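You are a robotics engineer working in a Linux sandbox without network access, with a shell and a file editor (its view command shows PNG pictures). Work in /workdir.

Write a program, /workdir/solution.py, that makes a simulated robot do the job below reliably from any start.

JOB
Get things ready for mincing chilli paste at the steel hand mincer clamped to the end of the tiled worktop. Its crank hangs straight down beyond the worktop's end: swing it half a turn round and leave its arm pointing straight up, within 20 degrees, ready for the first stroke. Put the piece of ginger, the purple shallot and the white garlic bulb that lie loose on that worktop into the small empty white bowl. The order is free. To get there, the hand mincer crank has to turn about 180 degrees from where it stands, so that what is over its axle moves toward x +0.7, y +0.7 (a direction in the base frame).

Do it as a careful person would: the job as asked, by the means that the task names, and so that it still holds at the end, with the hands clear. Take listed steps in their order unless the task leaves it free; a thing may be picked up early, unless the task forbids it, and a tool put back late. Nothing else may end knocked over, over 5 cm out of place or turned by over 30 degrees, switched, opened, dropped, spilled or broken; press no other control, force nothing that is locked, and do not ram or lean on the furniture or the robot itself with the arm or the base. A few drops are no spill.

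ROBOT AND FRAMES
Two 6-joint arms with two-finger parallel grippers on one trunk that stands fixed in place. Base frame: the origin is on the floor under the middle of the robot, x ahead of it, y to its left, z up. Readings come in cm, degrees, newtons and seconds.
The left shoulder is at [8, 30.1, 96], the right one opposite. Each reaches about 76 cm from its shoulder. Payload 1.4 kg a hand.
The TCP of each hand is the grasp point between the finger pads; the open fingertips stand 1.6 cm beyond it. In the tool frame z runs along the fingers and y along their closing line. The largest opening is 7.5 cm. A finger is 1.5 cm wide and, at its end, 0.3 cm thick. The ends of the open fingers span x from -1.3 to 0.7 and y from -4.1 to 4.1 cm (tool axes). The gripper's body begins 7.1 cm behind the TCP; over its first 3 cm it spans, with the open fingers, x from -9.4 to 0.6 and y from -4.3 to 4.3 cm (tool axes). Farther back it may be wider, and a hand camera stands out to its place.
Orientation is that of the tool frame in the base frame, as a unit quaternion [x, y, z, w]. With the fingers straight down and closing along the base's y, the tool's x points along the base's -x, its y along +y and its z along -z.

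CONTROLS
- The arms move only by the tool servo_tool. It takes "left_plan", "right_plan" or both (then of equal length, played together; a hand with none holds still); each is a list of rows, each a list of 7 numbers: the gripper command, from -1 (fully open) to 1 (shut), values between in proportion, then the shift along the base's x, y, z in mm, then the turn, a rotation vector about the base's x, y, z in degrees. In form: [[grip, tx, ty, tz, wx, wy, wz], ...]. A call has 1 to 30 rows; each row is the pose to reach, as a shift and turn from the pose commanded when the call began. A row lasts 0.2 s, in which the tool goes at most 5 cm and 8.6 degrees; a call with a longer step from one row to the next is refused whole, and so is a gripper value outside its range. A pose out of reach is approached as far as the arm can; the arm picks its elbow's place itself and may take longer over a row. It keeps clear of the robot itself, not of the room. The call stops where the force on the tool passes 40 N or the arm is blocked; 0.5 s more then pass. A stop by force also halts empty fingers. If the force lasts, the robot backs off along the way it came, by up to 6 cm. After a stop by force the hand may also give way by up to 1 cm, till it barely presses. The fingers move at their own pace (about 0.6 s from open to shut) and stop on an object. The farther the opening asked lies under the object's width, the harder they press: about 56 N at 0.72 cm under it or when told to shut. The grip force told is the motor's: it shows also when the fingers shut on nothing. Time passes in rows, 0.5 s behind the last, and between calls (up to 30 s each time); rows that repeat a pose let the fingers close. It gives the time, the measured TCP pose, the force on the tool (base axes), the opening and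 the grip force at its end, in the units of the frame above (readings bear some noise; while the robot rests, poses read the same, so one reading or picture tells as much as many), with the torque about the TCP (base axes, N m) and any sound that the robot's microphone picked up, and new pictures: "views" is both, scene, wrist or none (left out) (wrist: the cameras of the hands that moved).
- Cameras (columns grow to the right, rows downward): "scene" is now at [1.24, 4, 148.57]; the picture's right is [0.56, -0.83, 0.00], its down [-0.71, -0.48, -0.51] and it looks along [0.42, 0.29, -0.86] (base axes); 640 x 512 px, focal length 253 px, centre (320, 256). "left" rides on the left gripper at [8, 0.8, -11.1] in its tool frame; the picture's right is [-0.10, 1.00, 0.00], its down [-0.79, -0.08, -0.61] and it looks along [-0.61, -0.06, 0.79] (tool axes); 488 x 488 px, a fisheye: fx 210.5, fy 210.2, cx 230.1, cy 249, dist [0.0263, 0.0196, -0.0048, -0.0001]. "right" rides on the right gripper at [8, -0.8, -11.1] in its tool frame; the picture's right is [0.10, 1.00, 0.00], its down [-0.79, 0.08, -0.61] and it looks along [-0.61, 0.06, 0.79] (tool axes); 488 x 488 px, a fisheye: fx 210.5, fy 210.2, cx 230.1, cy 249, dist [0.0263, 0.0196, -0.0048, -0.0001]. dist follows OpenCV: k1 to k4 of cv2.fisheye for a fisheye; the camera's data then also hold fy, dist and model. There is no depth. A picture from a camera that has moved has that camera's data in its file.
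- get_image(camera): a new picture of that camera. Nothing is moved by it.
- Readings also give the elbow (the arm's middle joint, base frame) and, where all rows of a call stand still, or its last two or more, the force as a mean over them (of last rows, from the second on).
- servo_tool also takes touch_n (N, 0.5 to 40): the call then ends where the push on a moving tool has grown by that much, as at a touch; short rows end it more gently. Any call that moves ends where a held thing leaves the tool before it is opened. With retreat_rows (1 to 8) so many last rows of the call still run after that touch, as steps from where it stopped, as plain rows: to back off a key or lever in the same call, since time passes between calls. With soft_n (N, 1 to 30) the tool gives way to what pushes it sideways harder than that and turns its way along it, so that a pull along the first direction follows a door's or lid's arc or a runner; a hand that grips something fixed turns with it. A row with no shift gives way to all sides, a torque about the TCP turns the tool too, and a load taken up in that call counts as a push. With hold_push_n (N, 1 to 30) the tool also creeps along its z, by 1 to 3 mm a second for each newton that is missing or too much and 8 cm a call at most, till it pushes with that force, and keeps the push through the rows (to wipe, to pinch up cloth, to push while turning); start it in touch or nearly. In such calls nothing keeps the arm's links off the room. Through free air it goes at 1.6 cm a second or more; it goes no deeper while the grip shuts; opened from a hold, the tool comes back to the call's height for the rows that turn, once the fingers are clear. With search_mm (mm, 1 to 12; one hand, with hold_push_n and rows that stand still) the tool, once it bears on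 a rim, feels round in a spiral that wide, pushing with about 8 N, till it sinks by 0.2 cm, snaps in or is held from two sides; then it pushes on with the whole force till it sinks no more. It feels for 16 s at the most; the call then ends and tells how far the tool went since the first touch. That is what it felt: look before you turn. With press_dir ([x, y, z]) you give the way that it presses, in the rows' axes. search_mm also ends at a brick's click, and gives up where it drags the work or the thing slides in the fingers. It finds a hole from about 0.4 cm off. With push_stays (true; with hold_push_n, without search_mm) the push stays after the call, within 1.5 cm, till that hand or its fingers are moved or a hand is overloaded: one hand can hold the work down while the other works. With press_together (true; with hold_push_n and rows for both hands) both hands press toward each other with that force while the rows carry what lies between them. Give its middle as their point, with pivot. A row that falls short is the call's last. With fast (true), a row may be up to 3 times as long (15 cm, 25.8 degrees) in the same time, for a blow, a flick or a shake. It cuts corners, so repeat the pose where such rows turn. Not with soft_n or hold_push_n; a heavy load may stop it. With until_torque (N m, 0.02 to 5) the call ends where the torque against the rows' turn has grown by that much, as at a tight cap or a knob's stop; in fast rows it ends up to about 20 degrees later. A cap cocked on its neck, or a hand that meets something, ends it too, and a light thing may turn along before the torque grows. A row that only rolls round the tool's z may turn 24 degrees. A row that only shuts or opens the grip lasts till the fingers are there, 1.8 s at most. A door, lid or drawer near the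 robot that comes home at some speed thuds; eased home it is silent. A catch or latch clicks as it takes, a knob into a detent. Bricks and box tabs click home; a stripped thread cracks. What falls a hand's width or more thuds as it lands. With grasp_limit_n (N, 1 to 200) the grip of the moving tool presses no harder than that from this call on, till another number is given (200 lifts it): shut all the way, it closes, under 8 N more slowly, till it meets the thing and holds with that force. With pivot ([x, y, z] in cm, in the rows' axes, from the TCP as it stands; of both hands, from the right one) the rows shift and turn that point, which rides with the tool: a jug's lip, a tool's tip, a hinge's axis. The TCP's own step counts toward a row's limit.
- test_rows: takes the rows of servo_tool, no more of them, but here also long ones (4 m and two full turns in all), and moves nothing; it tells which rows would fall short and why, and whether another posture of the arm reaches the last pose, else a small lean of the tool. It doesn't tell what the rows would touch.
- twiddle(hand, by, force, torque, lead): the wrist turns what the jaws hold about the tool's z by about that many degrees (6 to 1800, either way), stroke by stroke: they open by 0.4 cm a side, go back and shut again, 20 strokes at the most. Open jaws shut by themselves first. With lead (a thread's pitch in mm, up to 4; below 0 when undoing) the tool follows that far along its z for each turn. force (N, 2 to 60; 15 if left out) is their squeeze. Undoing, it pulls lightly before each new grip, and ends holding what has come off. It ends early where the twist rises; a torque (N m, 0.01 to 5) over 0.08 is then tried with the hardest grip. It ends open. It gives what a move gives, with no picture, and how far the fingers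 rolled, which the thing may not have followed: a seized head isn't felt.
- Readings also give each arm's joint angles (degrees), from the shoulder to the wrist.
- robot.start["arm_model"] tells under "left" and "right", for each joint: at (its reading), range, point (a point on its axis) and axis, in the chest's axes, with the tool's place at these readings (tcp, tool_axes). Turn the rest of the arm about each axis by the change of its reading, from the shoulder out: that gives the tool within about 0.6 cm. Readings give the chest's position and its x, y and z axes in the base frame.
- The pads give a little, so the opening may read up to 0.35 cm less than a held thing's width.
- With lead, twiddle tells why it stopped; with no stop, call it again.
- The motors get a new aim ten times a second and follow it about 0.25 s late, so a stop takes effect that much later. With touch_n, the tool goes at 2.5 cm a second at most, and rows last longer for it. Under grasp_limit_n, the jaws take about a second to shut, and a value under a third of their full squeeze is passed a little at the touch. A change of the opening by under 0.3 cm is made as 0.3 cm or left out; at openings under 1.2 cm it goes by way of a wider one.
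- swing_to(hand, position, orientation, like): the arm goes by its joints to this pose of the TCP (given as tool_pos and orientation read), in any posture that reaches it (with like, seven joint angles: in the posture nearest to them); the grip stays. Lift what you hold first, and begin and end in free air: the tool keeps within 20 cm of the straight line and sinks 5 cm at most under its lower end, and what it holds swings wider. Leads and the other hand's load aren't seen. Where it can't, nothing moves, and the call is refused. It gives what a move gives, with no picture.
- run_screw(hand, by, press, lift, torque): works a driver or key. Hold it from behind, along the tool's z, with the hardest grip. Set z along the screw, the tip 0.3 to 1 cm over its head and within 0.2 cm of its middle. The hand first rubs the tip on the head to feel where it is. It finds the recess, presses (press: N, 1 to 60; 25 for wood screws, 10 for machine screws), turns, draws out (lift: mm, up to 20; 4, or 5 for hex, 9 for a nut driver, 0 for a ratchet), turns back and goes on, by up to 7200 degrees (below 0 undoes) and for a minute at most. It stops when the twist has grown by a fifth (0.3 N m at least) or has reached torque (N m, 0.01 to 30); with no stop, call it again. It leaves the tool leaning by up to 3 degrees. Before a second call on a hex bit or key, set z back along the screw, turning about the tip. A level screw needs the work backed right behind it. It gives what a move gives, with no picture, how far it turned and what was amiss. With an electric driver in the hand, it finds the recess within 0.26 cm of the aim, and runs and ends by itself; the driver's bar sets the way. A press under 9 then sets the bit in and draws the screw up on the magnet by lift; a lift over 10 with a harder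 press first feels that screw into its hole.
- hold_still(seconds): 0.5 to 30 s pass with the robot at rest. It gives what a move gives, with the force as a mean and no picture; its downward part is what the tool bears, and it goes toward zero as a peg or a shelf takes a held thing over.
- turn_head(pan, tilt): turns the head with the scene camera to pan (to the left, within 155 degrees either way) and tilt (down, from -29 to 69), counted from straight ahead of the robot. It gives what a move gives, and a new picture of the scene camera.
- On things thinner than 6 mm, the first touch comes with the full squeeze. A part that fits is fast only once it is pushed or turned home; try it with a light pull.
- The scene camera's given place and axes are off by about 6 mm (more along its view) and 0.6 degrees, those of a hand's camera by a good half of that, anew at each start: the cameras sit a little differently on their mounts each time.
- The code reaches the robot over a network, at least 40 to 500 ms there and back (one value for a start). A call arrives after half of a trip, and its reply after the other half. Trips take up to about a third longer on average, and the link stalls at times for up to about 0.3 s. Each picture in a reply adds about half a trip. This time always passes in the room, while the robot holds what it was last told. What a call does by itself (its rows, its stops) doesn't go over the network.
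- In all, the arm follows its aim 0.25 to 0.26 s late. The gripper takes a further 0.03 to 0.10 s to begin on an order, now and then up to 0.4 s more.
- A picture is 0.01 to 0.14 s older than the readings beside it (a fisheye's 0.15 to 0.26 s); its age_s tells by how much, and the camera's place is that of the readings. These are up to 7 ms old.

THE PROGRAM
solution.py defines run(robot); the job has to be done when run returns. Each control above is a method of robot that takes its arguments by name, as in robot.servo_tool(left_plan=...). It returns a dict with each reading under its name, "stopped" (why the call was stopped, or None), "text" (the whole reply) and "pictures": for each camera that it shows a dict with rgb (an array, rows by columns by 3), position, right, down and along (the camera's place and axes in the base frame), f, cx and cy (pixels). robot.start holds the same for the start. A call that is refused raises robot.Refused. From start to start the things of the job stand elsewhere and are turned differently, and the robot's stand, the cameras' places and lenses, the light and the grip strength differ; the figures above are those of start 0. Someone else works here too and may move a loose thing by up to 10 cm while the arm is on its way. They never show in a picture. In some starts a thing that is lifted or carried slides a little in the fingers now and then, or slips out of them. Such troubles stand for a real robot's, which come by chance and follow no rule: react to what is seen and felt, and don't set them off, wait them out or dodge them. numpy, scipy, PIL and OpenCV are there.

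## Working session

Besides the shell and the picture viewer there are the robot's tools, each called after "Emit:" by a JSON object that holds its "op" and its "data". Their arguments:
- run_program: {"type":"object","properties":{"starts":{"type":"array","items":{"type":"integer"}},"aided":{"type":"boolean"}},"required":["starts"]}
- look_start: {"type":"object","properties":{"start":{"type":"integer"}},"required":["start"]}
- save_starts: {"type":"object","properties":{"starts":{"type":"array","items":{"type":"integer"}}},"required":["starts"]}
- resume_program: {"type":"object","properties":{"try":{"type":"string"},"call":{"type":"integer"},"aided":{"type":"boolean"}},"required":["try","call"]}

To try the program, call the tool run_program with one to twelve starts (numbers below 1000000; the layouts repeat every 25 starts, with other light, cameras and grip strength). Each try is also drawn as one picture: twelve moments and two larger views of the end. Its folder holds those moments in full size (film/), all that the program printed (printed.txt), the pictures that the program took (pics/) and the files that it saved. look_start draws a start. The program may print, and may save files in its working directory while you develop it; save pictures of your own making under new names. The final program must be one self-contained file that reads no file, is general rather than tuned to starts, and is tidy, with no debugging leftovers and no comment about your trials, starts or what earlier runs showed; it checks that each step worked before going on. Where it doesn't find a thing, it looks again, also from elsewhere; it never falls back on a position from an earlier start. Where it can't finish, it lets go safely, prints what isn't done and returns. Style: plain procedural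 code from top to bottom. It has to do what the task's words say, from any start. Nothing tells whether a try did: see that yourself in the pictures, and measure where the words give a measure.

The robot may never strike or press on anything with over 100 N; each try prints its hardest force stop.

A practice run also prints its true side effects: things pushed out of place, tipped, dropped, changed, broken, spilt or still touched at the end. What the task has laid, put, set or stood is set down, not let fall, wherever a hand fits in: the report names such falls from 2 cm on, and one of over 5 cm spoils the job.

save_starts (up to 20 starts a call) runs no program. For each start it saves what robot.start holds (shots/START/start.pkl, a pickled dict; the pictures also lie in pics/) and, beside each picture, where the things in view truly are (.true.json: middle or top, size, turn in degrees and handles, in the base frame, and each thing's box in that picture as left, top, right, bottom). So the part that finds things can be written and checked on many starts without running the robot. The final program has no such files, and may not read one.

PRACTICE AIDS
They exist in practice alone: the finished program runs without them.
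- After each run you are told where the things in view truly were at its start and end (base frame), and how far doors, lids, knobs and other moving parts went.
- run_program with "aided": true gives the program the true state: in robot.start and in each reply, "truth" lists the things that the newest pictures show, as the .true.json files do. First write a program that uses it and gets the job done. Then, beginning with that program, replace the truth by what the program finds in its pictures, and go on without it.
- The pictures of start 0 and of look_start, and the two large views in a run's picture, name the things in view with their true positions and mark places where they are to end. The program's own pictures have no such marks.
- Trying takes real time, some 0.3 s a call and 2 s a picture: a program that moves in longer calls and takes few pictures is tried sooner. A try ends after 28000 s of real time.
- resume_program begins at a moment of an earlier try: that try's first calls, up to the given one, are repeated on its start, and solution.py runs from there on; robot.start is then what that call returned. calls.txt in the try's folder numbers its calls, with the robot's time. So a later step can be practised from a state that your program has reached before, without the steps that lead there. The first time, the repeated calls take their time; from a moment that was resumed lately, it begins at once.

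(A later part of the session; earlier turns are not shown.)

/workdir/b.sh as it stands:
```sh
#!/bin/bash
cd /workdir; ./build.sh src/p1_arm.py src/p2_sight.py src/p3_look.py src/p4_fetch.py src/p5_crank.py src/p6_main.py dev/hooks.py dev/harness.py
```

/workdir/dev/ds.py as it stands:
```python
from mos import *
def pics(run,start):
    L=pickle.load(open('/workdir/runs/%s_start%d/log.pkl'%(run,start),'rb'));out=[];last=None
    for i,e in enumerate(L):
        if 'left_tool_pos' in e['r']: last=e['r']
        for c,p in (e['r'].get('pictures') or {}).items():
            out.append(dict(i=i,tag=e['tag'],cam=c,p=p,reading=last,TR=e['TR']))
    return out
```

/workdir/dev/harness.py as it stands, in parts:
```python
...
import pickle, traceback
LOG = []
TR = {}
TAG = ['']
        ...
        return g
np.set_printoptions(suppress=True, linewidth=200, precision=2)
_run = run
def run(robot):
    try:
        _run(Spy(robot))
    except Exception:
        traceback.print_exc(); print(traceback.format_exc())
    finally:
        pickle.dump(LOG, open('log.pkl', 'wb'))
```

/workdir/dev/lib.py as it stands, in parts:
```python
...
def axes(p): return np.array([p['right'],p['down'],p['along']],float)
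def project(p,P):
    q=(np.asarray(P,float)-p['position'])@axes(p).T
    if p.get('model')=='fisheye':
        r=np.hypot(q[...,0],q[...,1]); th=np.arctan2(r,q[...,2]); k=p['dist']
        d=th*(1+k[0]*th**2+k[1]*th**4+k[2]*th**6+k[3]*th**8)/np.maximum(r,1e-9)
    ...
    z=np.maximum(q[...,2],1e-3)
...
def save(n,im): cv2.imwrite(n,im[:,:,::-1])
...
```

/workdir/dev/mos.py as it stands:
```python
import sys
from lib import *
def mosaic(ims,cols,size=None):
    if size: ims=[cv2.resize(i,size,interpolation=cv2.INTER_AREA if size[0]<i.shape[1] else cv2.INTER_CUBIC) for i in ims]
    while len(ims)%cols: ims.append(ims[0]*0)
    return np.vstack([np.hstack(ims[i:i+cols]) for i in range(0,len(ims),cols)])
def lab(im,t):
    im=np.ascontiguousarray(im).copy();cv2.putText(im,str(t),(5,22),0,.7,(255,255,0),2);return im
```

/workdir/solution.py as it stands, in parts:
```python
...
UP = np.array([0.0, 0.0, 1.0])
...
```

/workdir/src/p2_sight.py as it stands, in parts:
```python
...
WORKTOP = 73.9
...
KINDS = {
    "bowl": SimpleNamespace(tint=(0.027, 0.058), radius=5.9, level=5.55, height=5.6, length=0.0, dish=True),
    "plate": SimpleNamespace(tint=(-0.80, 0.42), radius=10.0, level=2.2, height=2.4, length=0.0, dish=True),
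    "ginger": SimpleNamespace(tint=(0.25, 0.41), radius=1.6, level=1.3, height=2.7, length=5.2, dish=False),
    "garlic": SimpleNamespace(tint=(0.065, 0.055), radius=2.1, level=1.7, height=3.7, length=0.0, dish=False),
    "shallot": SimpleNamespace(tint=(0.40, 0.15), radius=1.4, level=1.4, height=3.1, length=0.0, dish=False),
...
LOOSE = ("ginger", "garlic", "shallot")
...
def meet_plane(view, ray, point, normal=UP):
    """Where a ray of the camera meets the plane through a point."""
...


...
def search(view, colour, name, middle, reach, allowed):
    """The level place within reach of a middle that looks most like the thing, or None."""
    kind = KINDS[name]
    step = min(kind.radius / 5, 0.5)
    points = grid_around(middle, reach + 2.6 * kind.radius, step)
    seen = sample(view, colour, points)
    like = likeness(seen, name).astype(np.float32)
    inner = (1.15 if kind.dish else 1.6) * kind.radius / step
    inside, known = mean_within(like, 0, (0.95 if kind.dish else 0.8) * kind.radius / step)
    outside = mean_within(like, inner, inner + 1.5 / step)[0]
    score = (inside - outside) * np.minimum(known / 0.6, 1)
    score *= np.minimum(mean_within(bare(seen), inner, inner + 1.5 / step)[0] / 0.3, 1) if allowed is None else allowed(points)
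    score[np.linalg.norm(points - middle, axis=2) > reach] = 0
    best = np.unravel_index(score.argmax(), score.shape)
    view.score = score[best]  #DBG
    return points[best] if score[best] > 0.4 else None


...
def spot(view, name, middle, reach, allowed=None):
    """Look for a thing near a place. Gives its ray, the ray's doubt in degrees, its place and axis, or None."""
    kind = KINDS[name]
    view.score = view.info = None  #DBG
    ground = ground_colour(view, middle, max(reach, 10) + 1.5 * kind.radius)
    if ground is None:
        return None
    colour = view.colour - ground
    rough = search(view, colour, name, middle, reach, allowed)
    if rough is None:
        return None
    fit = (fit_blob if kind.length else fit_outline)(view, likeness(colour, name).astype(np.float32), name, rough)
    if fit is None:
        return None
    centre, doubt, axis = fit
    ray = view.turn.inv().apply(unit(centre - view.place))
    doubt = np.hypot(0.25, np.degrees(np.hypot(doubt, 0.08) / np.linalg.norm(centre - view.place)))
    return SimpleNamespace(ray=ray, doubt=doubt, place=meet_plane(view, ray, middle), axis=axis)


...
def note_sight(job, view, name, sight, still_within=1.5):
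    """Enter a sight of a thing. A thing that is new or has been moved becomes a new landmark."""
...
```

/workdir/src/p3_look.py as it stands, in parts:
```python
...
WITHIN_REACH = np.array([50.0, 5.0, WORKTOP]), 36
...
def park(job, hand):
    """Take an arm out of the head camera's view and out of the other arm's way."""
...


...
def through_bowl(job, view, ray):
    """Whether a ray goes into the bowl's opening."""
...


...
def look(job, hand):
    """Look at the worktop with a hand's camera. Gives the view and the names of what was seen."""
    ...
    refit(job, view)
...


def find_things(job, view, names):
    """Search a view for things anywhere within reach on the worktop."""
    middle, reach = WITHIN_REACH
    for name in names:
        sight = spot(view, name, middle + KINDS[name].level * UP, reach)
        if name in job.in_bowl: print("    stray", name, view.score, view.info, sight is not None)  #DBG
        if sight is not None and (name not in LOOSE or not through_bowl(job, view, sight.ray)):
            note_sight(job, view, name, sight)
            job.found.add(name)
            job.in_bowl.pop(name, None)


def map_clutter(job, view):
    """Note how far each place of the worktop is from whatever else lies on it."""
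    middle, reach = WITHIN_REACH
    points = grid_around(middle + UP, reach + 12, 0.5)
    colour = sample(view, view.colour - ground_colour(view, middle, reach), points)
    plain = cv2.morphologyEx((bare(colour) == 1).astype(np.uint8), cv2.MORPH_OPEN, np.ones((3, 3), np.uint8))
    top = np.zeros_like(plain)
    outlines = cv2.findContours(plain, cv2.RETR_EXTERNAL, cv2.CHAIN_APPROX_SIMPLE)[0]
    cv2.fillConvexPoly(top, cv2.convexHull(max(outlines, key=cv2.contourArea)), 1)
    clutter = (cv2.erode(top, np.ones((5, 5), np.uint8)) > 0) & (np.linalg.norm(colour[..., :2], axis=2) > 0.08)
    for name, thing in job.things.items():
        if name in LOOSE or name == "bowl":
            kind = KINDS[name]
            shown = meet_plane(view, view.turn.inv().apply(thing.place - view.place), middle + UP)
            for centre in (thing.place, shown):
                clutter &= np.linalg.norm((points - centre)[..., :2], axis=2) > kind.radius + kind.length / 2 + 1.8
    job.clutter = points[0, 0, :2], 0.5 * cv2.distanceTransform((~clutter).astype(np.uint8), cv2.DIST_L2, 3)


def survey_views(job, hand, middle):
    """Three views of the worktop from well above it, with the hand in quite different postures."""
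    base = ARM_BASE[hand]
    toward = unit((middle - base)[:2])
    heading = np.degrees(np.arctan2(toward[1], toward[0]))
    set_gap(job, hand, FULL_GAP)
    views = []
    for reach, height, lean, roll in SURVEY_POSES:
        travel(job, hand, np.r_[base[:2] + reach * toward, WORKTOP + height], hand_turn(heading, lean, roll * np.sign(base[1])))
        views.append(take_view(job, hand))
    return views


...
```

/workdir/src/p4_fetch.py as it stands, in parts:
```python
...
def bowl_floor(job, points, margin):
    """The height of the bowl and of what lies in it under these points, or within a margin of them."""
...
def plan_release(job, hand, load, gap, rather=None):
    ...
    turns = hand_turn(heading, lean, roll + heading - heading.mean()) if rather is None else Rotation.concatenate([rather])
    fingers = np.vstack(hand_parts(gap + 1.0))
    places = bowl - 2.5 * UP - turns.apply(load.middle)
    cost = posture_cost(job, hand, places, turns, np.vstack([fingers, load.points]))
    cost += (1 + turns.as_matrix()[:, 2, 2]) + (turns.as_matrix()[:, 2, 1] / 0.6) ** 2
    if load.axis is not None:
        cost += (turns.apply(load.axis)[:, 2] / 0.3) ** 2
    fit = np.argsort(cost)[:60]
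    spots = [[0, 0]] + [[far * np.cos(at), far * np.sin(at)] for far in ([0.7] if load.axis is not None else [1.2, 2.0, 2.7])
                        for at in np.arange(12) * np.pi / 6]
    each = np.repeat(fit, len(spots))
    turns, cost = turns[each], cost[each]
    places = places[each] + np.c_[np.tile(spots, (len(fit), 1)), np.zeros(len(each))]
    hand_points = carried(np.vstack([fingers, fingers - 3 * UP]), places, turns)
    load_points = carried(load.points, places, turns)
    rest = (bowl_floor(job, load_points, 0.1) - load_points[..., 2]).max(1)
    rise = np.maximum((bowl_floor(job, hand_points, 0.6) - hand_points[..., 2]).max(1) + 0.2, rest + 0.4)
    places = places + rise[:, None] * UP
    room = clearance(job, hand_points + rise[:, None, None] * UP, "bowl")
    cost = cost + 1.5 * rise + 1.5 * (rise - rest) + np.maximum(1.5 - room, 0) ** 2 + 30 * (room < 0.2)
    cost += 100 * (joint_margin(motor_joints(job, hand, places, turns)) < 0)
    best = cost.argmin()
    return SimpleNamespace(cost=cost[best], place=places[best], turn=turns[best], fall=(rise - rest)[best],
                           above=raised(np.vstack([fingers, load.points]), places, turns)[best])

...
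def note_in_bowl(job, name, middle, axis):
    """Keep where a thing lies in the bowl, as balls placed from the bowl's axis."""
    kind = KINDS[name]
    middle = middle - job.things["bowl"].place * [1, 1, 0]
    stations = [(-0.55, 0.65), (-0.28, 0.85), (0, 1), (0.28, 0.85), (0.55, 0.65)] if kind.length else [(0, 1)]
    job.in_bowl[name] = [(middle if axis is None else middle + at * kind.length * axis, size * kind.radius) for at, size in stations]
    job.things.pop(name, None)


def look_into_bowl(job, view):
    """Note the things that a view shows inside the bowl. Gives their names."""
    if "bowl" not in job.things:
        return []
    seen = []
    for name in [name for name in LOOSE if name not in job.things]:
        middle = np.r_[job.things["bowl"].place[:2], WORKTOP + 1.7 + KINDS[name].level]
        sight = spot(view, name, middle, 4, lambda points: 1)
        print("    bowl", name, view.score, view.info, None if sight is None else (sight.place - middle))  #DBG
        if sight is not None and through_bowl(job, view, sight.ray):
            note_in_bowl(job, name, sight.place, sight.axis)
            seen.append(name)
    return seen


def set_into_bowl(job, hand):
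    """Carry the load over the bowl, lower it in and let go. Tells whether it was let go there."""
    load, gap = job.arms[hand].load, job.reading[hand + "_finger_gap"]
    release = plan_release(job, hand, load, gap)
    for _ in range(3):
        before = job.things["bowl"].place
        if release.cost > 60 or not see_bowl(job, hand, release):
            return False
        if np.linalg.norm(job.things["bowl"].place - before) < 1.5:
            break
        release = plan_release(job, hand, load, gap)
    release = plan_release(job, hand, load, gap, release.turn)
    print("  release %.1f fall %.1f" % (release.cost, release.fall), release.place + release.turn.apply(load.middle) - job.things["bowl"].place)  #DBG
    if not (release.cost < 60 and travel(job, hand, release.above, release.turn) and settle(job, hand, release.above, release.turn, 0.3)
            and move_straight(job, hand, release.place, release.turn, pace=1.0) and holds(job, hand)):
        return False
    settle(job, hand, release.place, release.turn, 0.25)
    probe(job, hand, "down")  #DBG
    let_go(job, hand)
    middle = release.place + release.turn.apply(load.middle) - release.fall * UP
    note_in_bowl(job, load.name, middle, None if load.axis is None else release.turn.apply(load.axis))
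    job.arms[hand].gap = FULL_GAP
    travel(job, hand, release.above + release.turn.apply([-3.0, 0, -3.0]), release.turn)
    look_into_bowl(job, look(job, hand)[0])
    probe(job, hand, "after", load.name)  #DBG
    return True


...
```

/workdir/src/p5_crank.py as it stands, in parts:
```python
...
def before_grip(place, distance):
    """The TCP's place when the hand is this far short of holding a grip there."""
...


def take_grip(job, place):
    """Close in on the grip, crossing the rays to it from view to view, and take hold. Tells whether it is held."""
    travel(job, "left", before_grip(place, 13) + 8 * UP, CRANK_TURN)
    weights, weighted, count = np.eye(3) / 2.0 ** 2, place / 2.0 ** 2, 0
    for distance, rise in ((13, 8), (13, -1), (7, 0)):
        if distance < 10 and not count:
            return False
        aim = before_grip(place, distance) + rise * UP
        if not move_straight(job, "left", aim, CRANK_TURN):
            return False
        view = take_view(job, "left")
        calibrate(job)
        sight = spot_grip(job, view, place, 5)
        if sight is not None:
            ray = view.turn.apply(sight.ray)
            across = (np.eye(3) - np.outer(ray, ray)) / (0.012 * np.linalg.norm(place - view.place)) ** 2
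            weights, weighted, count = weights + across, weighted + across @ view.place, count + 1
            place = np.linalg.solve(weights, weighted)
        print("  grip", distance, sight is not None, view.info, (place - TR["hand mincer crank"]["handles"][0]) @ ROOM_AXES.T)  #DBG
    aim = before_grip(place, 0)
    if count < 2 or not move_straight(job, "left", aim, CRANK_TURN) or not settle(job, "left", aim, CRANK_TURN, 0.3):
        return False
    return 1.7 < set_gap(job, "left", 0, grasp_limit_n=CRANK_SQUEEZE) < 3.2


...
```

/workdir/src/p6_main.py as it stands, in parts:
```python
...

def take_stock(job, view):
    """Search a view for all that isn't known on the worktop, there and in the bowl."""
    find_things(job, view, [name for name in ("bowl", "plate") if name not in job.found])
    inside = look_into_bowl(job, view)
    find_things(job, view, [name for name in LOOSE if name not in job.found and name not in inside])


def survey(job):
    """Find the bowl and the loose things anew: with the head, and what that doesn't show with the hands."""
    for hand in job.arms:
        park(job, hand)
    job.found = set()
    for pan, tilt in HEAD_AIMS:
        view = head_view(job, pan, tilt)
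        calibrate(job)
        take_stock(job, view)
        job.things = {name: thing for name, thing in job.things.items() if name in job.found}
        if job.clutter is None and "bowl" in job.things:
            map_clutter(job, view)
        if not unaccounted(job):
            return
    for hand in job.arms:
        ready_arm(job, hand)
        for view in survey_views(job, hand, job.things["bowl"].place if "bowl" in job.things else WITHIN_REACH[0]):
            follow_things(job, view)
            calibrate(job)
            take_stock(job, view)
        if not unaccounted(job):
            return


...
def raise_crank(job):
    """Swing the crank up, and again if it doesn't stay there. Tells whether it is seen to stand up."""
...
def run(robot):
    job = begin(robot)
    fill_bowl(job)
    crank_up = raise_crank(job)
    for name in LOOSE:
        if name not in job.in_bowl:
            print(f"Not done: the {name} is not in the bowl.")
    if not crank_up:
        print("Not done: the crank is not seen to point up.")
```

Emit:
{"op": "run_program", "data": {"starts": [0,6], "aided": true}}

```text
start 0: the program ran to its end; ended at 219 s after 159 calls; force stops 0; side effects: none; picture: runs/017_start0/film.png
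truly, at the start (base frame, cm): hand mincer crank middle [58.4, 53.3, 79.6], turned to 0.0 degrees (shut 0.0, open 360.0); ginger middle [40.6, 16.4, 75.2], turned -30.0 degrees; sauce bowl middle [57.4, 4.9, 76.7], turned -162.0 degrees; shallot middle [41.3, 3.8, 75.4], turned 162.0 degrees; garlic middle [46.1, -2.3, 75.8], turned -40.0 degrees; chilli middle [53.2, 28.5, 74.5], turned 165.0 degrees; chilli middle [53.6, 33.8, 74.4], turned 6.0 degrees; chilli middle [58.5, 38.0, 74.5], turned -109.0 degrees
truly, at the end (base frame, cm): hand mincer crank middle [58.3, 53.2, 97.3], turned to 179.2 degrees (shut 0.0, open 360.0); ginger middle [58.8, 5.0, 76.7], turned 82.0 degrees; sauce bowl middle [57.4, 5.0, 76.7], turned -161.0 degrees; garlic middle [54.7, 5.1, 77.3], turned 30.0 degrees
truly, parts that move: hand mincer crank turns from 0 (shut) to 360 (open) degrees: 0 at the start, 0 to 179.2 on the way, 179.2 at the end; dry goods cupboard left door turns from 0 (shut) to 105 (open) degrees: 0 at the start, 0 to 0 on the way, 0 at the end
 22.] [-25.  53.  76.  16.   0. -30.]
  plan garlic right 0.1 5.4 room 1.8 depth 0.33 fall 0.5 [  39.   61.   64.   55.    0. -105.] [35. 61. 62. 15.  1. -9.]
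  near garlic 4.3 shift [0.01 0.06 0.  ] off [-0.14  0.18  4.15] landmark [ 0.06  0.07 -0.02]
  near garlic 0 shift [0.07 0.15 0.  ] off [-0.05 -0.11  0.03] landmark [ 0.01 -0.08 -0.03]
  lifted garlic gap 3.86 in tool [-0.65  0.11  0.35] believed [-0.11  0.    0.49] shift [ 1.19 -0.14  0.  ]
  release 3.7 fall 0.4 [-2.    0.   -0.58]
   down garlic from bowl [-2.   0.1  5.2]
    bowl ginger 0.7062854 (np.float64(0.52), np.float64(0.0)) [ 1.22 -0.13  0.  ]
    bowl garlic 0.696826 (30, np.float64(1.99)) [-2.56  0.02  0.  ]
   after garlic from bowl [-2.6  0.   3.4]
  plan shallot left 0.0 4.5 room 2.0 depth 0.60 fall 0.5 [-31.  51.  82.  46.   0. -91.] [-31.  59.  63.  40. -12. 106.]
  plan shallot right 0.0 4.8 room 6.4 depth 0.60 fall 0.4 [ 48.  62.  62.  57.   0. -96.] [ 38.  67.  51.  20.   3. -27.]
  near shallot 3.7 shift [-0.05 -0.11  0.  ] off [-0.02  0.07  3.65] landmark [ 0.11  0.15 -0.11]
  near shallot 0 shift [0.03 0.04 0.  ] off [-0.09 -0.06 -0.11] landmark [ 0.07  0.11 -0.12]
  lifted shallot gap 2.7 in tool [-1.14 -0.08  0.38] believed [-0.44 -0.    0.49] shift [1.11 0.43 0.  ]
  release 4.6 fall 0.4 [ 0.   -2.7   0.01]
   down shallot from bowl [-0.1 -2.7  5.7]
    bowl ginger 0.71589553 (np.float64(0.71), np.float64(0.0)) [ 1.08 -0.33  0.  ]
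    bowl garlic 0.68262637 (12, np.float64(2.11)) None
    bowl shallot 0.77834904 (45, np.float64(1.34)) [-1.4  -3.74  0.  ]
   after shallot from bowl [-1.3 -3.   3.6]
    bowl ginger 0.72420025 (np.float64(0.57), np.float64(0.09)) [ 1.26 -0.04  0.  ]
    bowl garlic 0.8450408 (38, np.float64(1.81)) [-2.38  0.04  0.  ]
    bowl shallot 0.8793669 (30, np.float64(1.35)) [-1.11 -3.3   0.  ]
survey 151.8 ['bowl', 'plate'] ['ginger', 'garlic', 'shallot']
  grip 13 True (np.float64(0.91), np.float64(0.12)) [ 1.25 -0.61  0.01]
  grip 13 True (np.float64(0.8), np.float64(0.0)) [ 0.8  -0.52  0.28]
  grip 7 True (np.float64(0.69), np.float64(0.0)) [ 0.56 -0.55  0.36]
crank 180.9 seen 179 true 179.2 8(8):2.0/0.6 15(16):2.1/0.6 22(22):2.8/0.7 29(29):3.8/0.6 37(36):4.9/0.5 44(44):5.4/0.3 51(51):5.8/0.2 59(58):6.1/0.1 66(66):6.2/-0.1 73(73):6.4/-0.1 82(82):6.5/-0.2 94(94):6.4/0.0 107(106):5.8/-0.0 118(117):5.3/-0.1 127(126):5.0/-0.1 136(136):4.9/-0.1 145(144):4.7/-0.2 152(152):4.6/-0.3 159(159):4.7/-0.3 166(165):5.0/-0.3 173(172):5.3/-0.3 181(179):5.8/-0.3

start 6: the program ran to its end; ended at 297 s after 181 calls; force stops 0; side effects: none; picture: runs/017_start6/film.png
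truly, at the start (base frame, cm): hand mincer crank middle [61.9, 49.8, 79.6], turned to 0.0 degrees (shut 0.0, open 360.0); ginger middle [49.0, 12.7, 75.2], turned 157.0 degrees; sauce bowl middle [64.6, -1.8, 76.7], turned -163.0 degrees; shallot middle [53.9, 6.5, 75.4], turned -77.0 degrees; garlic middle [45.7, 2.8, 75.8], turned -11.0 degrees; chilli middle [57.1, 30.3, 74.4], turned 6.0 degrees; chilli middle [56.8, 24.9, 74.5], turned 165.0 degrees; chilli middle [62.0, 34.5, 74.5], turned -109.0 degrees; chilli middle [66.7, 23.7, 75.2], turned -150.0 degrees
truly, at the end (base frame, cm): hand mincer crank middle [61.8, 49.7, 97.3], turned to 178.8 degrees (shut 0.0, open 360.0)
truly, parts that move: hand mincer crank turns from 0 (shut) to 360 (open) degrees: 0 at the start, 0 to 178.8 on the way, 178.8 at the end
 57.  17.   0. -10.]
  near garlic 4.3 shift [-0.01 -0.04  0.  ] off [-0.06 -0.13  3.89] landmark [ 0.01  0.   -0.11]
  near garlic 0 shift [ 0.05 -0.09  0.  ] off [-0.07  0.08  0.  ] landmark [-0.04  0.07 -0.11]
  lifted garlic gap 3.89 in tool [-0.19 -0.29  0.35] believed [-0.25  0.    0.34] shift [-0.67  0.2   0.  ]
  release 4.4 fall 0.5 [-1.04 -0.6  -0.46]
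   down garlic from bowl [-1.1 -0.5  5. ]
    bowl ginger 0.6201415 (np.float64(0.41), np.float64(0.0)) [1.2  0.34 0.  ]
    bowl garlic 0.7026032 (41, np.float64(1.97)) [-1.63 -1.47  0.  ]
   after garlic from bowl [-2.  -1.5  3.4]
  plan shallot left 0.2 6.0 room 2.7 depth 0.63 fall 0.4 [ -20.   66.   56.   57.    8. -104.] [-30.  64.  58.  20. -20. -84.]
  plan shallot right 1.7 4.7 room 2.1 depth 0.85 fall 0.5 [38. 66. 55. 28.  1.  2.] [29. 65. 53. 20.  2. -8.]
  near shallot 3.7 shift [-0.03 -0.03  0.  ] off [-0.08  0.03  3.62] landmark [ 0.01  0.16 -0.01]
  near shallot 0 shift [0.01 0.07 0.  ] off [-0.14 -0.04 -0.22] landmark [-0.    0.08 -0.02]
  near shallot 0 shift [0.02 0.06 0.  ] off [ 0.16 -0.11  0.28] landmark [-0.03  0.01 -0.02]
  lifted shallot gap 2.42 in tool [-0.03 -0.3   0.38] believed [-0.31 -0.    0.67] shift [-0.85 -0.25  0.  ]
  release 6.0 fall 0.4 [0.   1.2  0.26]
   down shallot from bowl [-0.2  1.2  6.2]
    bowl ginger 0.7283039 (np.float64(0.44), np.float64(0.04)) [1.21 0.29 0.  ]
    bowl garlic 0.76424676 (25, np.float64(2.15)) [-1.96 -1.66  0.  ]
    bowl shallot 0.8688926 (44, np.float64(1.28)) [-2.09  1.9   0.  ]
   after shallot from bowl [-2.2  1.8  2.9]
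    bowl ginger 0.76349735 (np.float64(0.49), np.float64(0.17)) None
    bowl garlic 0.71338266 (27, np.float64(2.0)) [-1.72 -1.73  0.  ]
    bowl shallot 0.8670956 (45, np.float64(1.22)) [-1.7   1.83  0.  ]
    stray ginger 0.32638583 None False
survey 220.4 ['bowl', 'plate'] ['ginger', 'garlic', 'shallot']
  grip 13 False (np.float64(0.84), np.float64(0.13)) [-0.81 -0.22  0.  ]
  grip 13 True (np.float64(0.76), np.float64(0.0)) [-1.15  0.7   0.4 ]
  grip 7 True (np.float64(0.66), np.float64(0.0)) [-0.93  0.77  0.37]
crank 181.8 seen 180 true 178.8 7(6):2.0/-0.9 14(15):2.9/-0.9 22(22):3.1/-0.9 30(29):2.9/-1.0 37(36):3.7/-1.0 44(43):4.4/-1.0 50(49):4.8/-1.2 57(56):5.4/-1.4 64(63):5.8/-1.4 71(70):6.0/-1.5 79(78):6.1/-1.6 90(89):6.2/-1.4 102(100):5.7/-1.6 113(111):5.3/-1.7 123(122):5.0/-1.7 133(131):4.7/-1.8 142(140):4.5/-1.7 150(149):4.3/-1.9 159(157):4.3/-2.0 166(164):4.2/-2.0 174(171):4.5/-2.0 182(179):4.6/-1.9
```

View /workdir/runs/017_start6/film.png

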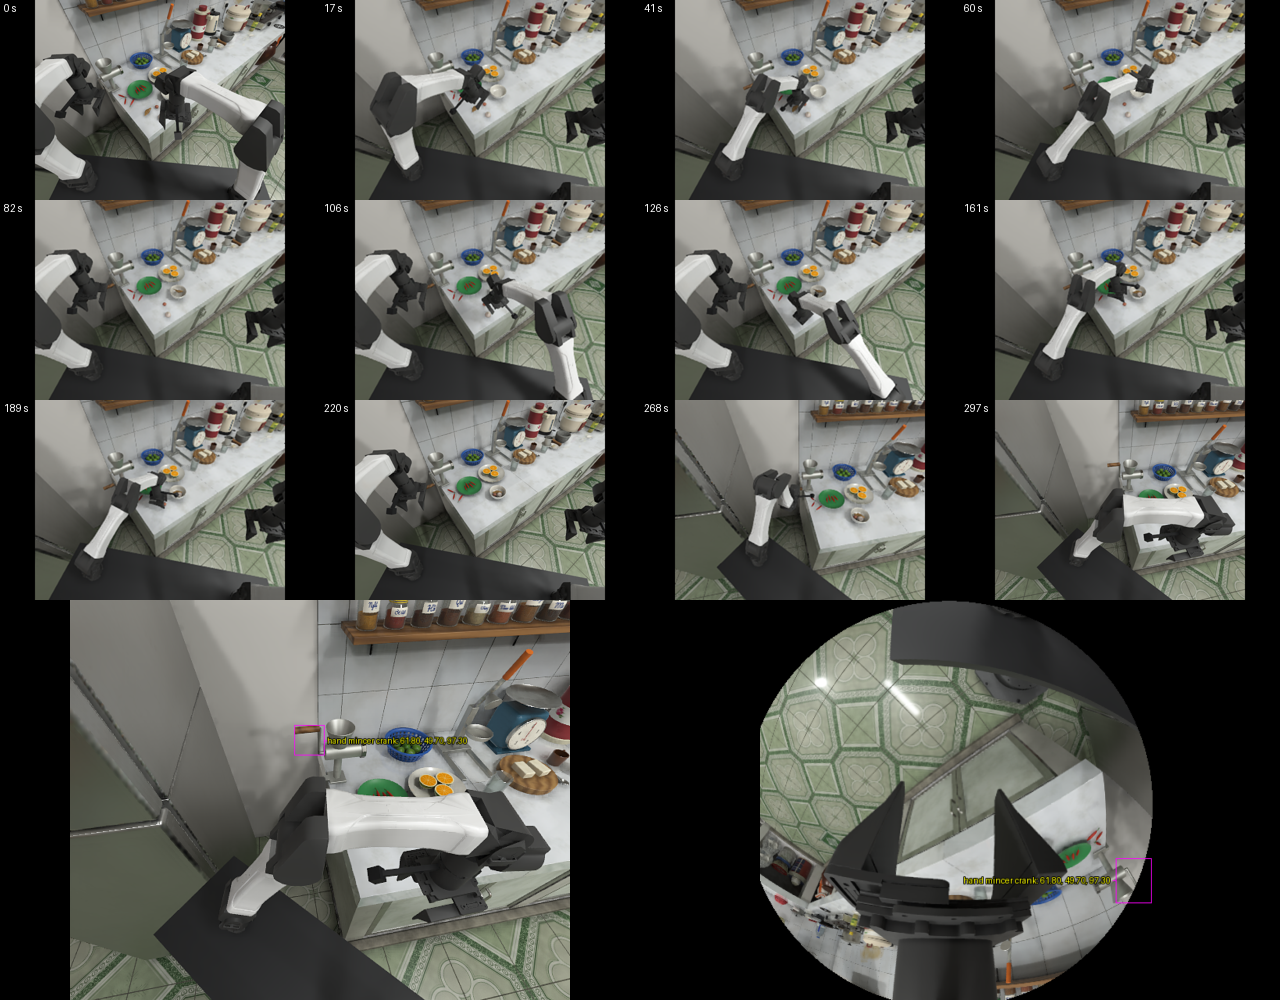

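```bash
cd /workdir; head -22 runs/017_start6/printed.txt; cd dev; python3 -c "
from ds import *
ims=[]
for s in (0,6):
  D=pics('017',s)
  for d in D:
    T=d['TR']
    if 'sauce bowl' in T and d['reading']['clock']>30 and d['reading']['clock']<(155 if s==0 else 225):
      B=np.array(T['sauce bowl']['centre']);uv=project(d['p'],B)
      q=(B-d['p']['position'])@axes(d['p']).T
      if q[2]/np.linalg.norm(q)>0.75 and uv[1]<300:
        ims.append(lab(top(d['p'],77.5,B[0]-10,B[0]+10,B[1]-10,B[1]+10,12),'%d %s'%(d['i'],d['cam'])))
save('/tmp/a.png',mosaic(ims,7))
"
```

```text
    bowl ginger 0.092513405 None None
    bowl garlic 0.34130225 None None
    bowl shallot 0.028422942 None None
survey 5.0 ['bowl', 'plate', 'ginger', 'garlic', 'shallot'] []
  plan ginger left 0.5 7.3 room 1.9 depth 0.82 fall 1.8 [-22.  56.  72.  44.   1.   7.] [-25.  70.  48.  19.   2. -67.]
  plan ginger right 13.7 5.6 room 2.1 depth 1.75 fall 0.6 [  54.   71.   51.   38.   20. -103.] [22. 67. 52. 26. -2. 87.]
  near ginger 3.3000000000000003 shift [ 0.02 -0.01  0.  ] off [-0.12  0.11  3.34] landmark [-0.08  0.17  0.08]
  near ginger 0 shift [ 0.21 -0.08  0.  ] off [-0.19  0.11 -0.21] landmark [-0.27  0.23  0.12]
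  near ginger 0 shift [-0.08  0.04  0.  ] off [ 0.08 -0.06  0.02] landmark [-0.2   0.15  0.13]
  lifted ginger gap 3.45 in tool [-0.03  0.17  0.88] believed [-0.16  0.    0.83] shift [-0.59  0.39  0.  ]
  release 7.8 fall 1.6 [ 0.35  0.61 -0.05]
   down ginger from bowl [0.3 0.8 5.2]
    bowl ginger 0.60823905 (np.float64(0.5), np.float64(0.0)) [ 2.07 -1.03  0.  ]
   after ginger from bowl [2.1 0.  3. ]
  plan garlic left 0.0 6.4 room 2.6 depth 0.30 fall 0.4 [-31.  63.  60.  58.   0. -55.] [-27.  72.  43.  22.   1. -69.]
  plan garlic right 0.1 5.0 room 3.5 depth 0.32 fall 0.4 [ 48.  65.  57.  57.   8. -96.] [ 26.  64.  57.  17.   0. -10.]
  near garlic 4.3 shift [-0.01 -0.04  0.  ] off [-0.06 -0.13  3.89] landmark [ 0.01  0.   -0.11]
  near garlic 0 shift [ 0.05 -0.09  0.  ] off [-0.07  0.08  0.  ] landmark [-0.04  0.07 -0.11]
  lifted garlic gap 3.89 in tool [-0.19 -0.29  0.35] believed [-0.25  0.    0.34] shift [-0.67  0.2   0.  ]
  release 4.4 fall 0.5 [-1.04 -0.6  -0.46]
   down garlic from bowl [-1.1 -0.5  5. ]
    bowl ginger 0.6201415 (np.float64(0.41), np.float64(0.0)) [1.2  0.34 0.  ]Traceback (most recent call last):
  File "<string>", line 13, in <module>
    save('/tmp/a.png',mosaic(ims,7))
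                      ~~~~~~^^^^^^^
  File "/workdir/dev/mos.py", line 6, in mosaic
    return np.vstack([np.hstack(ims[i:i+cols]) for i in range(0,len(ims),cols)])
                      ~~~~~~~~~^^^^^^^^^^^^^^^
    return _nx.concatenate(arrs, 1, dtype=dtype, casting=casting)
           ~~~~~~~~~~~~~~~^^^^^^^^^^^^^^^^^^^^^^^^^^^^^^^^^^^^^^^
ValueError: all the input array dimensions except for the concatenation axis must match exactly, but along dimension 0, the array at index 0 has size 241 and the array at index 3 has size 240
```

View /tmp/a.png

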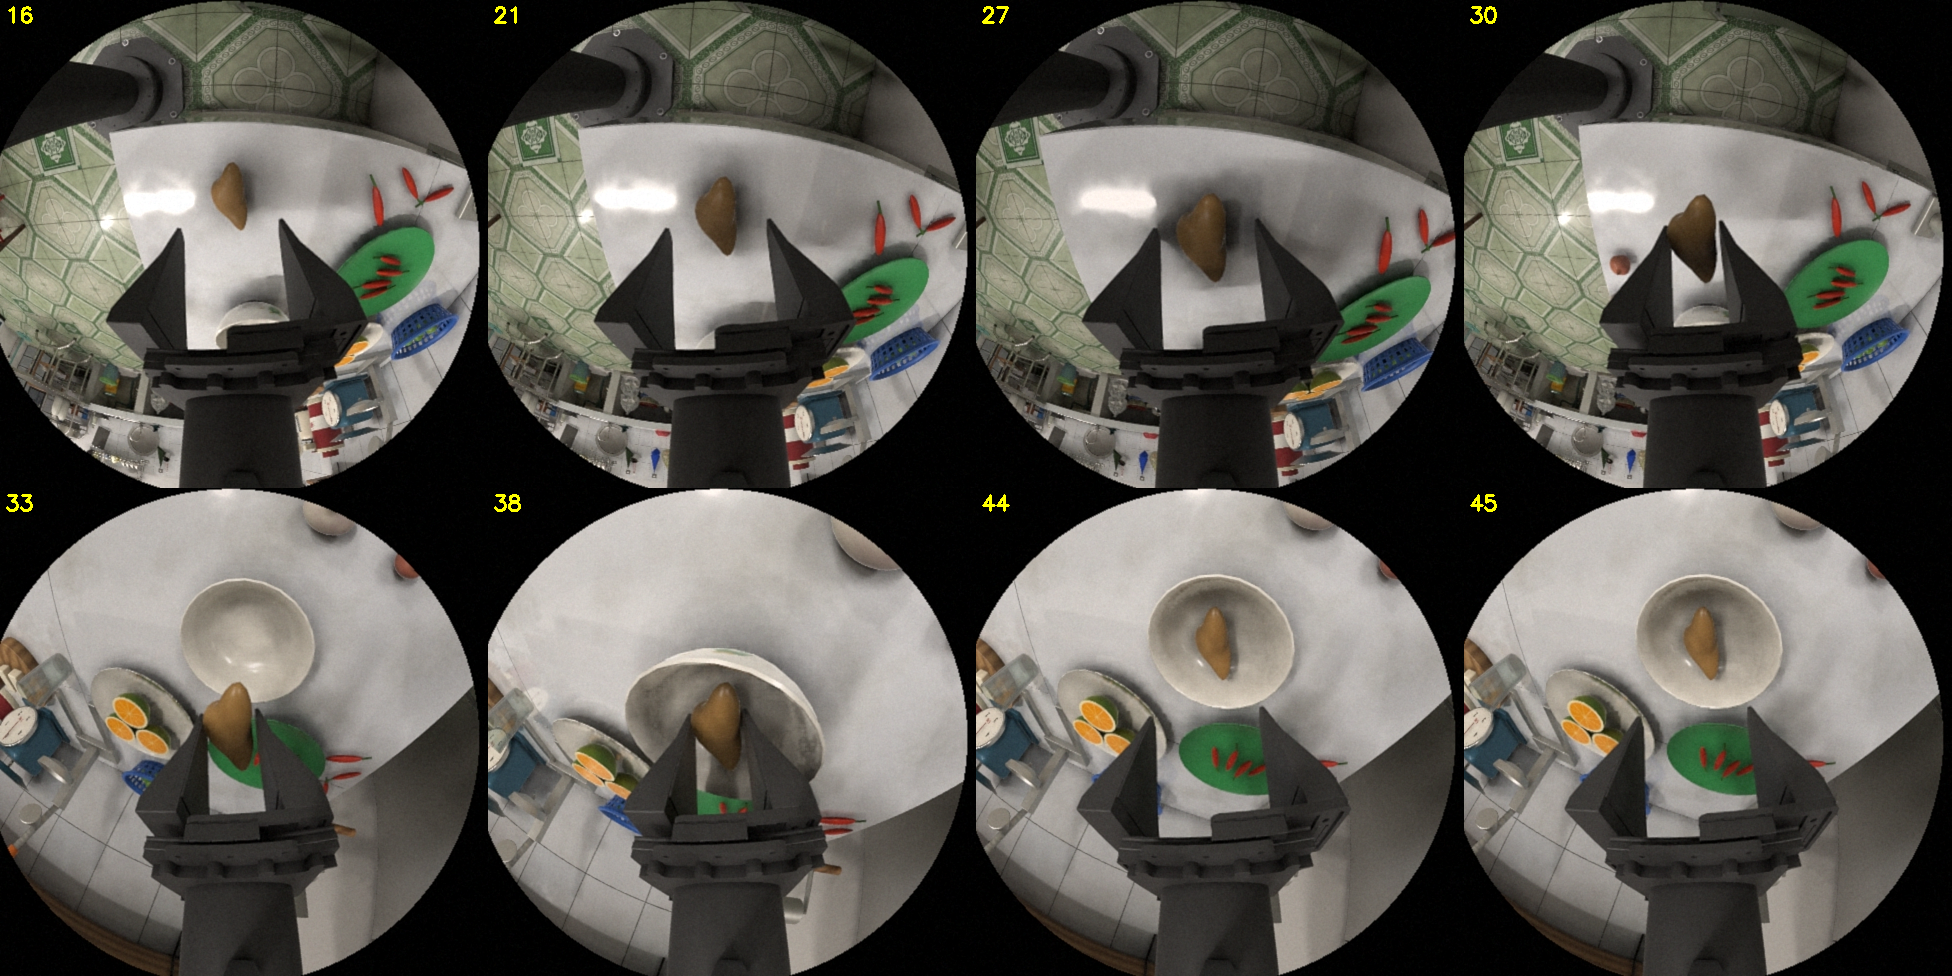

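```bash
cd /workdir/dev; cat > t9.py <<'E'
from ds import *
run=sys.argv[1];ims=[]
for s in map(int,sys.argv[2:]):
  D=pics(run,s)
  for d in D:
    T=d['TR']
    if 'sauce bowl' in T and 'ginger' in T and np.linalg.norm(np.array(T['ginger']['centre'])[:2]-T['sauce bowl']['centre'][:2])<4 and T.get('hand mincer crank',{}).get('now',0)<1:
      B=np.array(T['sauce bowl']['centre']);uv=project(d['p'],B)
      q=(B-d['p']['position'])@axes(d['p']).T
      if q[2]/np.linalg.norm(q)>0.75 and uv[1]<300:
        ims.append(lab(top(d['p'],77.5,B[0]-10,B[0]+10,B[1]-10,B[1]+10,12)[:240,:240],'%d %s'%(d['i'],d['cam'])))
save('/tmp/a.png',mosaic(ims,7))
E
python3 t9.py 017 0 6
```

```text
(no output)
```

View /tmp/a.png

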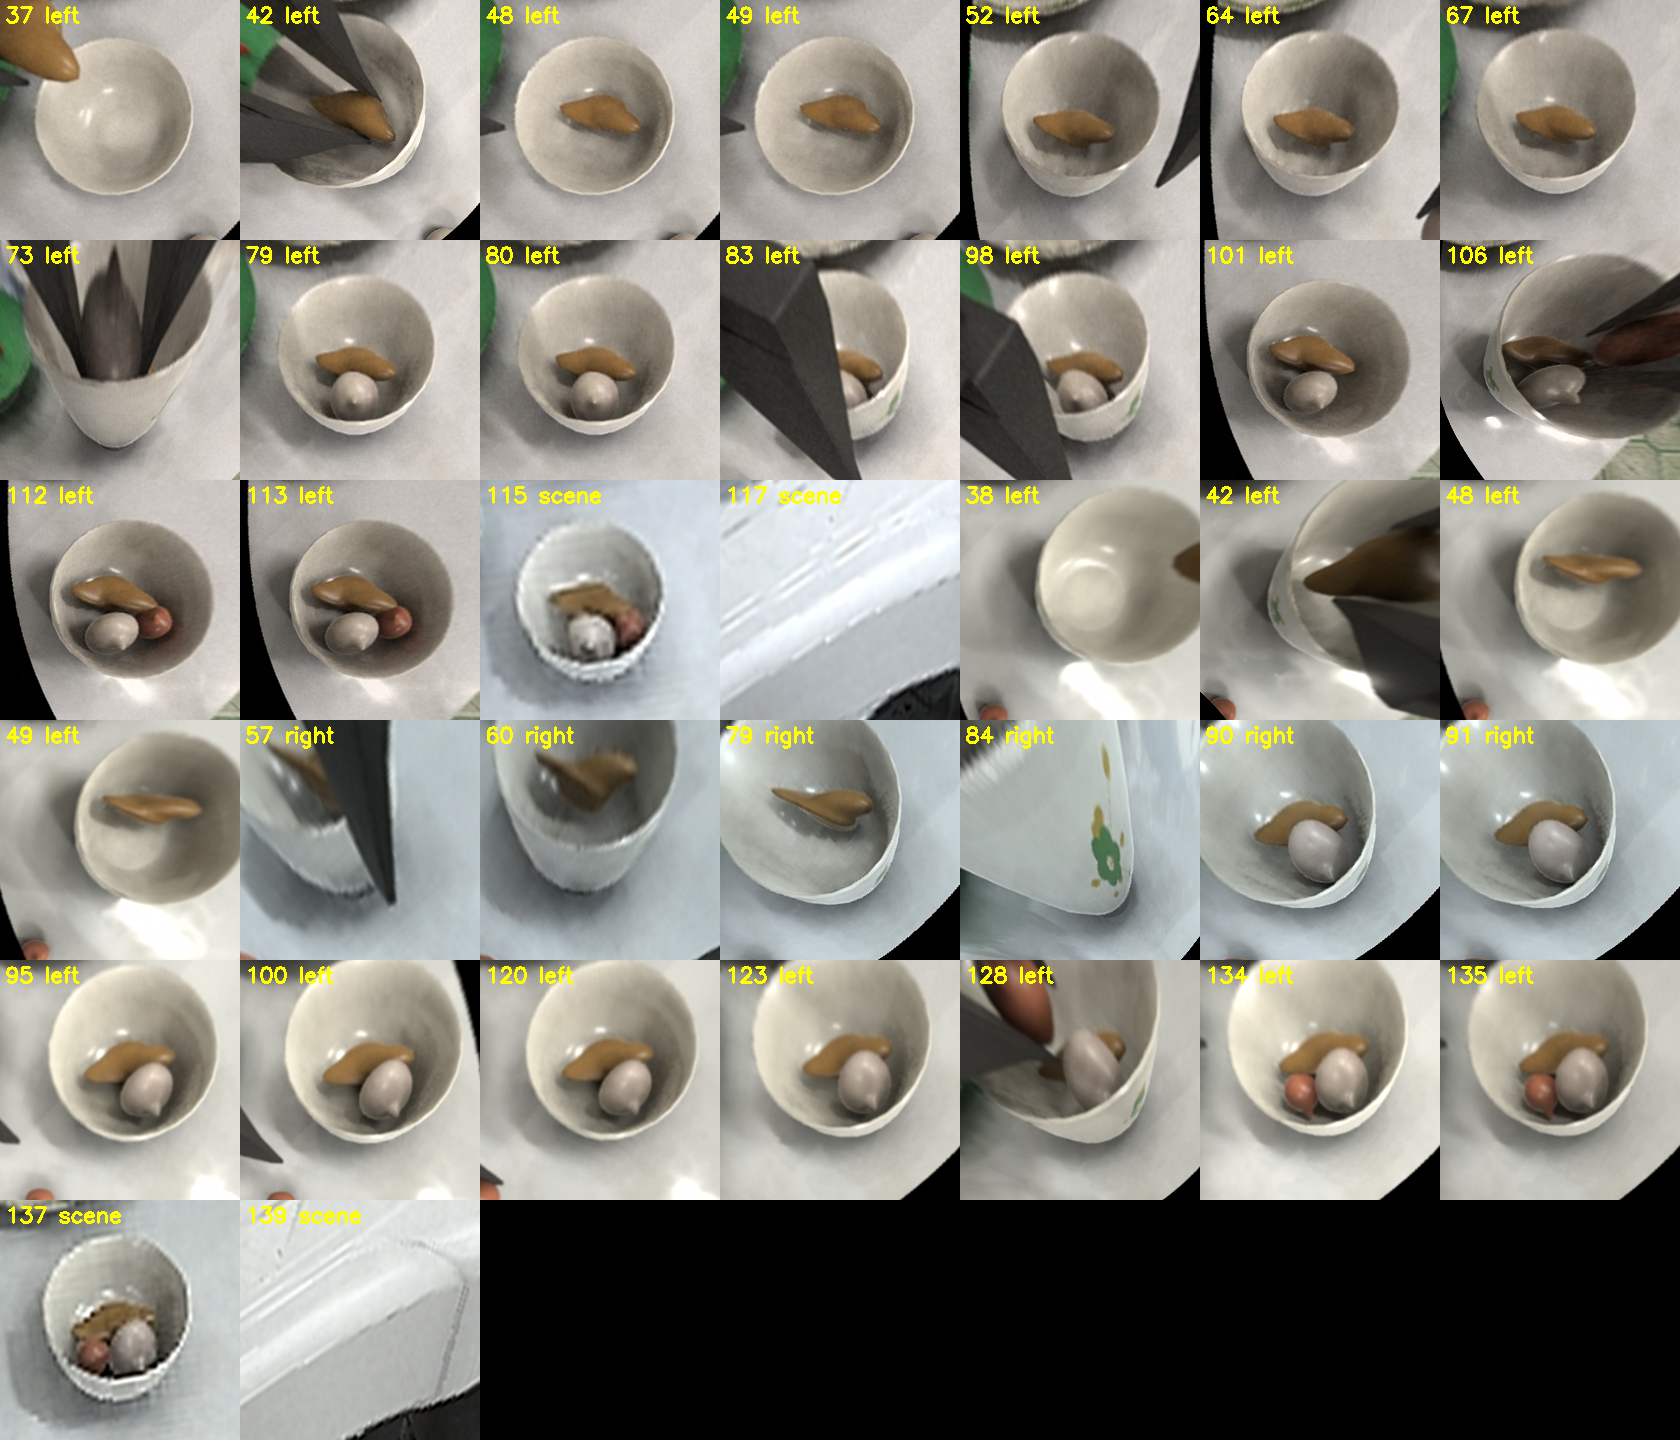

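```bash
cd /workdir; python3 - <<'E'
def sub(p,a,b):
    s=open(p).read(); assert s.count(a)==1,(p,a,s.count(a)); open(p,'w').write(s.replace(a,b))
p='src/p2_sight.py'
sub(p,'''    """The level place within reach of a middle that looks most like the thing, or None."""''','''    """The level place within reach of a middle that looks most like the thing, and how much so, up to 1."""''')
sub(p,'''    return points[best] if score[best] > 0.4 else None
''','''    return points[best], score[best]
''')
sub(p,'''    rough = search(view, colour, name, middle, reach, allowed)
    if rough is None:
        return None
''','''    rough, score = search(view, colour, name, middle, reach, allowed)
    if score < 0.4:
        return None
''')
sub(p,'place=meet_plane(view, ray, middle), axis=axis)','place=meet_plane(view, ray, middle), axis=axis, score=score)')
p='src/p3_look.py'
s=open(p).read()
a=s.index('def find_things');b=s.index('def map_clutter')
s=s[:a]+'''def spot_anywhere(job, view, name):
    """Search a view for a thing anywhere within reach on the worktop."""
    middle, reach = WITHIN_REACH
    sight = spot(view, name, middle + KINDS[name].level * UP, reach)
    return None if sight is None or (name in LOOSE and through_bowl(job, view, sight.ray)) else sight


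def spot_in_bowl(job, view, name):
    """Search a view for a thing inside the bowl."""
    if "bowl" not in job.things:
        return None
    sight = spot(view, name, np.r_[job.things["bowl"].place[:2], WORKTOP + 1.5 + KINDS[name].level], 4, lambda points: 1)
    return sight if sight is not None and sight.score > 0.55 and through_bowl(job, view, sight.ray) else None


'''+s[b:]
open(p,'w').write(s)
p='src/p4_fetch.py'
s=open(p).read()
a=s.index('def look_into_bowl');b=s.index('def set_into_bowl')
s=s[:a]+s[b:]
open(p,'w').write(s)
sub(p,'''    look_into_bowl(job, look(job, hand)[0])
''','''    view = look(job, hand)[0]
    for name in list(job.in_bowl):
        sight = spot_in_bowl(job, view, name)
        print("    bowl", name, view.score, view.info, None if sight is None else (sight.place - job.things["bowl"].place))  #DBG
        if sight is not None:
            note_in_bowl(job, name, sight.place, sight.axis)
''')
sub(p,"size * kind.radius) for at, size in stations]\n    job.things.pop","0.85 * size * kind.radius)\n                         for at, size in stations]\n    job.things.pop")
sub(p,"else [1.2, 2.0, 2.7])","else [1.2, 1.8, 2.4, 3.0])")
sub(p,"rest = (bowl_floor(job, load_points, 0.1) - load_points[..., 2]).max(1)","rest = (bowl_floor(job, load_points, 0) - load_points[..., 2]).max(1) - 0.2")
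sub(p,"+ 0.2, rest + 0.4)","+ 0.2, rest + 0.2)")
p='src/p6_main.py'
s=open(p).read()
a=s.index('def take_stock');b=s.index('def survey')
s=s[:a]+'''def take_stock(job, view, found):
    """Search a view for what hasn't been found yet, on the worktop and in the bowl."""
    for name in [name for name in ("bowl", "plate", *LOOSE) if name not in found]:
        outside = spot_anywhere(job, view, name)
        dbg = view.score, view.info  #DBG
        inside = spot_in_bowl(job, view, name) if name in LOOSE else None
        print("    stock", name, "out", *dbg, outside is not None, "in", view.score, view.info, inside is not None)  #DBG
        if inside is not None and (outside is None or inside.score > outside.score):
            note_in_bowl(job, name, inside.place, inside.axis)
            found.add(name)
        elif outside is not None:
            note_sight(job, view, name, outside)
            job.in_bowl.pop(name, None)
            found.add(name)


'''+s[b:]
s=s.replace("job.found = set()","found = set()").replace("take_stock(job, view)\n","take_stock(job, view, found)\n").replace("in job.found}","in found}")
s=s.replace('''    crank_up = raise_crank(job)
''','''    crank_up = raise_crank(job)
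    park(job, "left")
''')
open(p,'w').write(s)
p='src/p5_crank.py'
sub(p,"before_grip(place, 13) + 8 * UP","before_grip(place, 13) + 5.5 * UP")
sub(p,"((13, 8), (13, -1), (7, 0))","((13, 5.5), (13, -2), (7, 0))")
p='dev/harness.py'
sub(p,"LOG = []\n","""import builtins
OUT = open('dbg.txt', 'w')
def print(*a):
    builtins.print(*a, file=OUT, flush=True)
    if str(a[0]).startswith(('Not', 'STOP', 'FETCH', 'Trace', 'Stopped')): builtins.print(*a)
LOG = []
""")
sub(p,"traceback.print_exc(); print","print")
sub(p,"precision=2)","precision=2, legacy='1.25')")
E
./b.sh
```

```text
1287 solution.py
```

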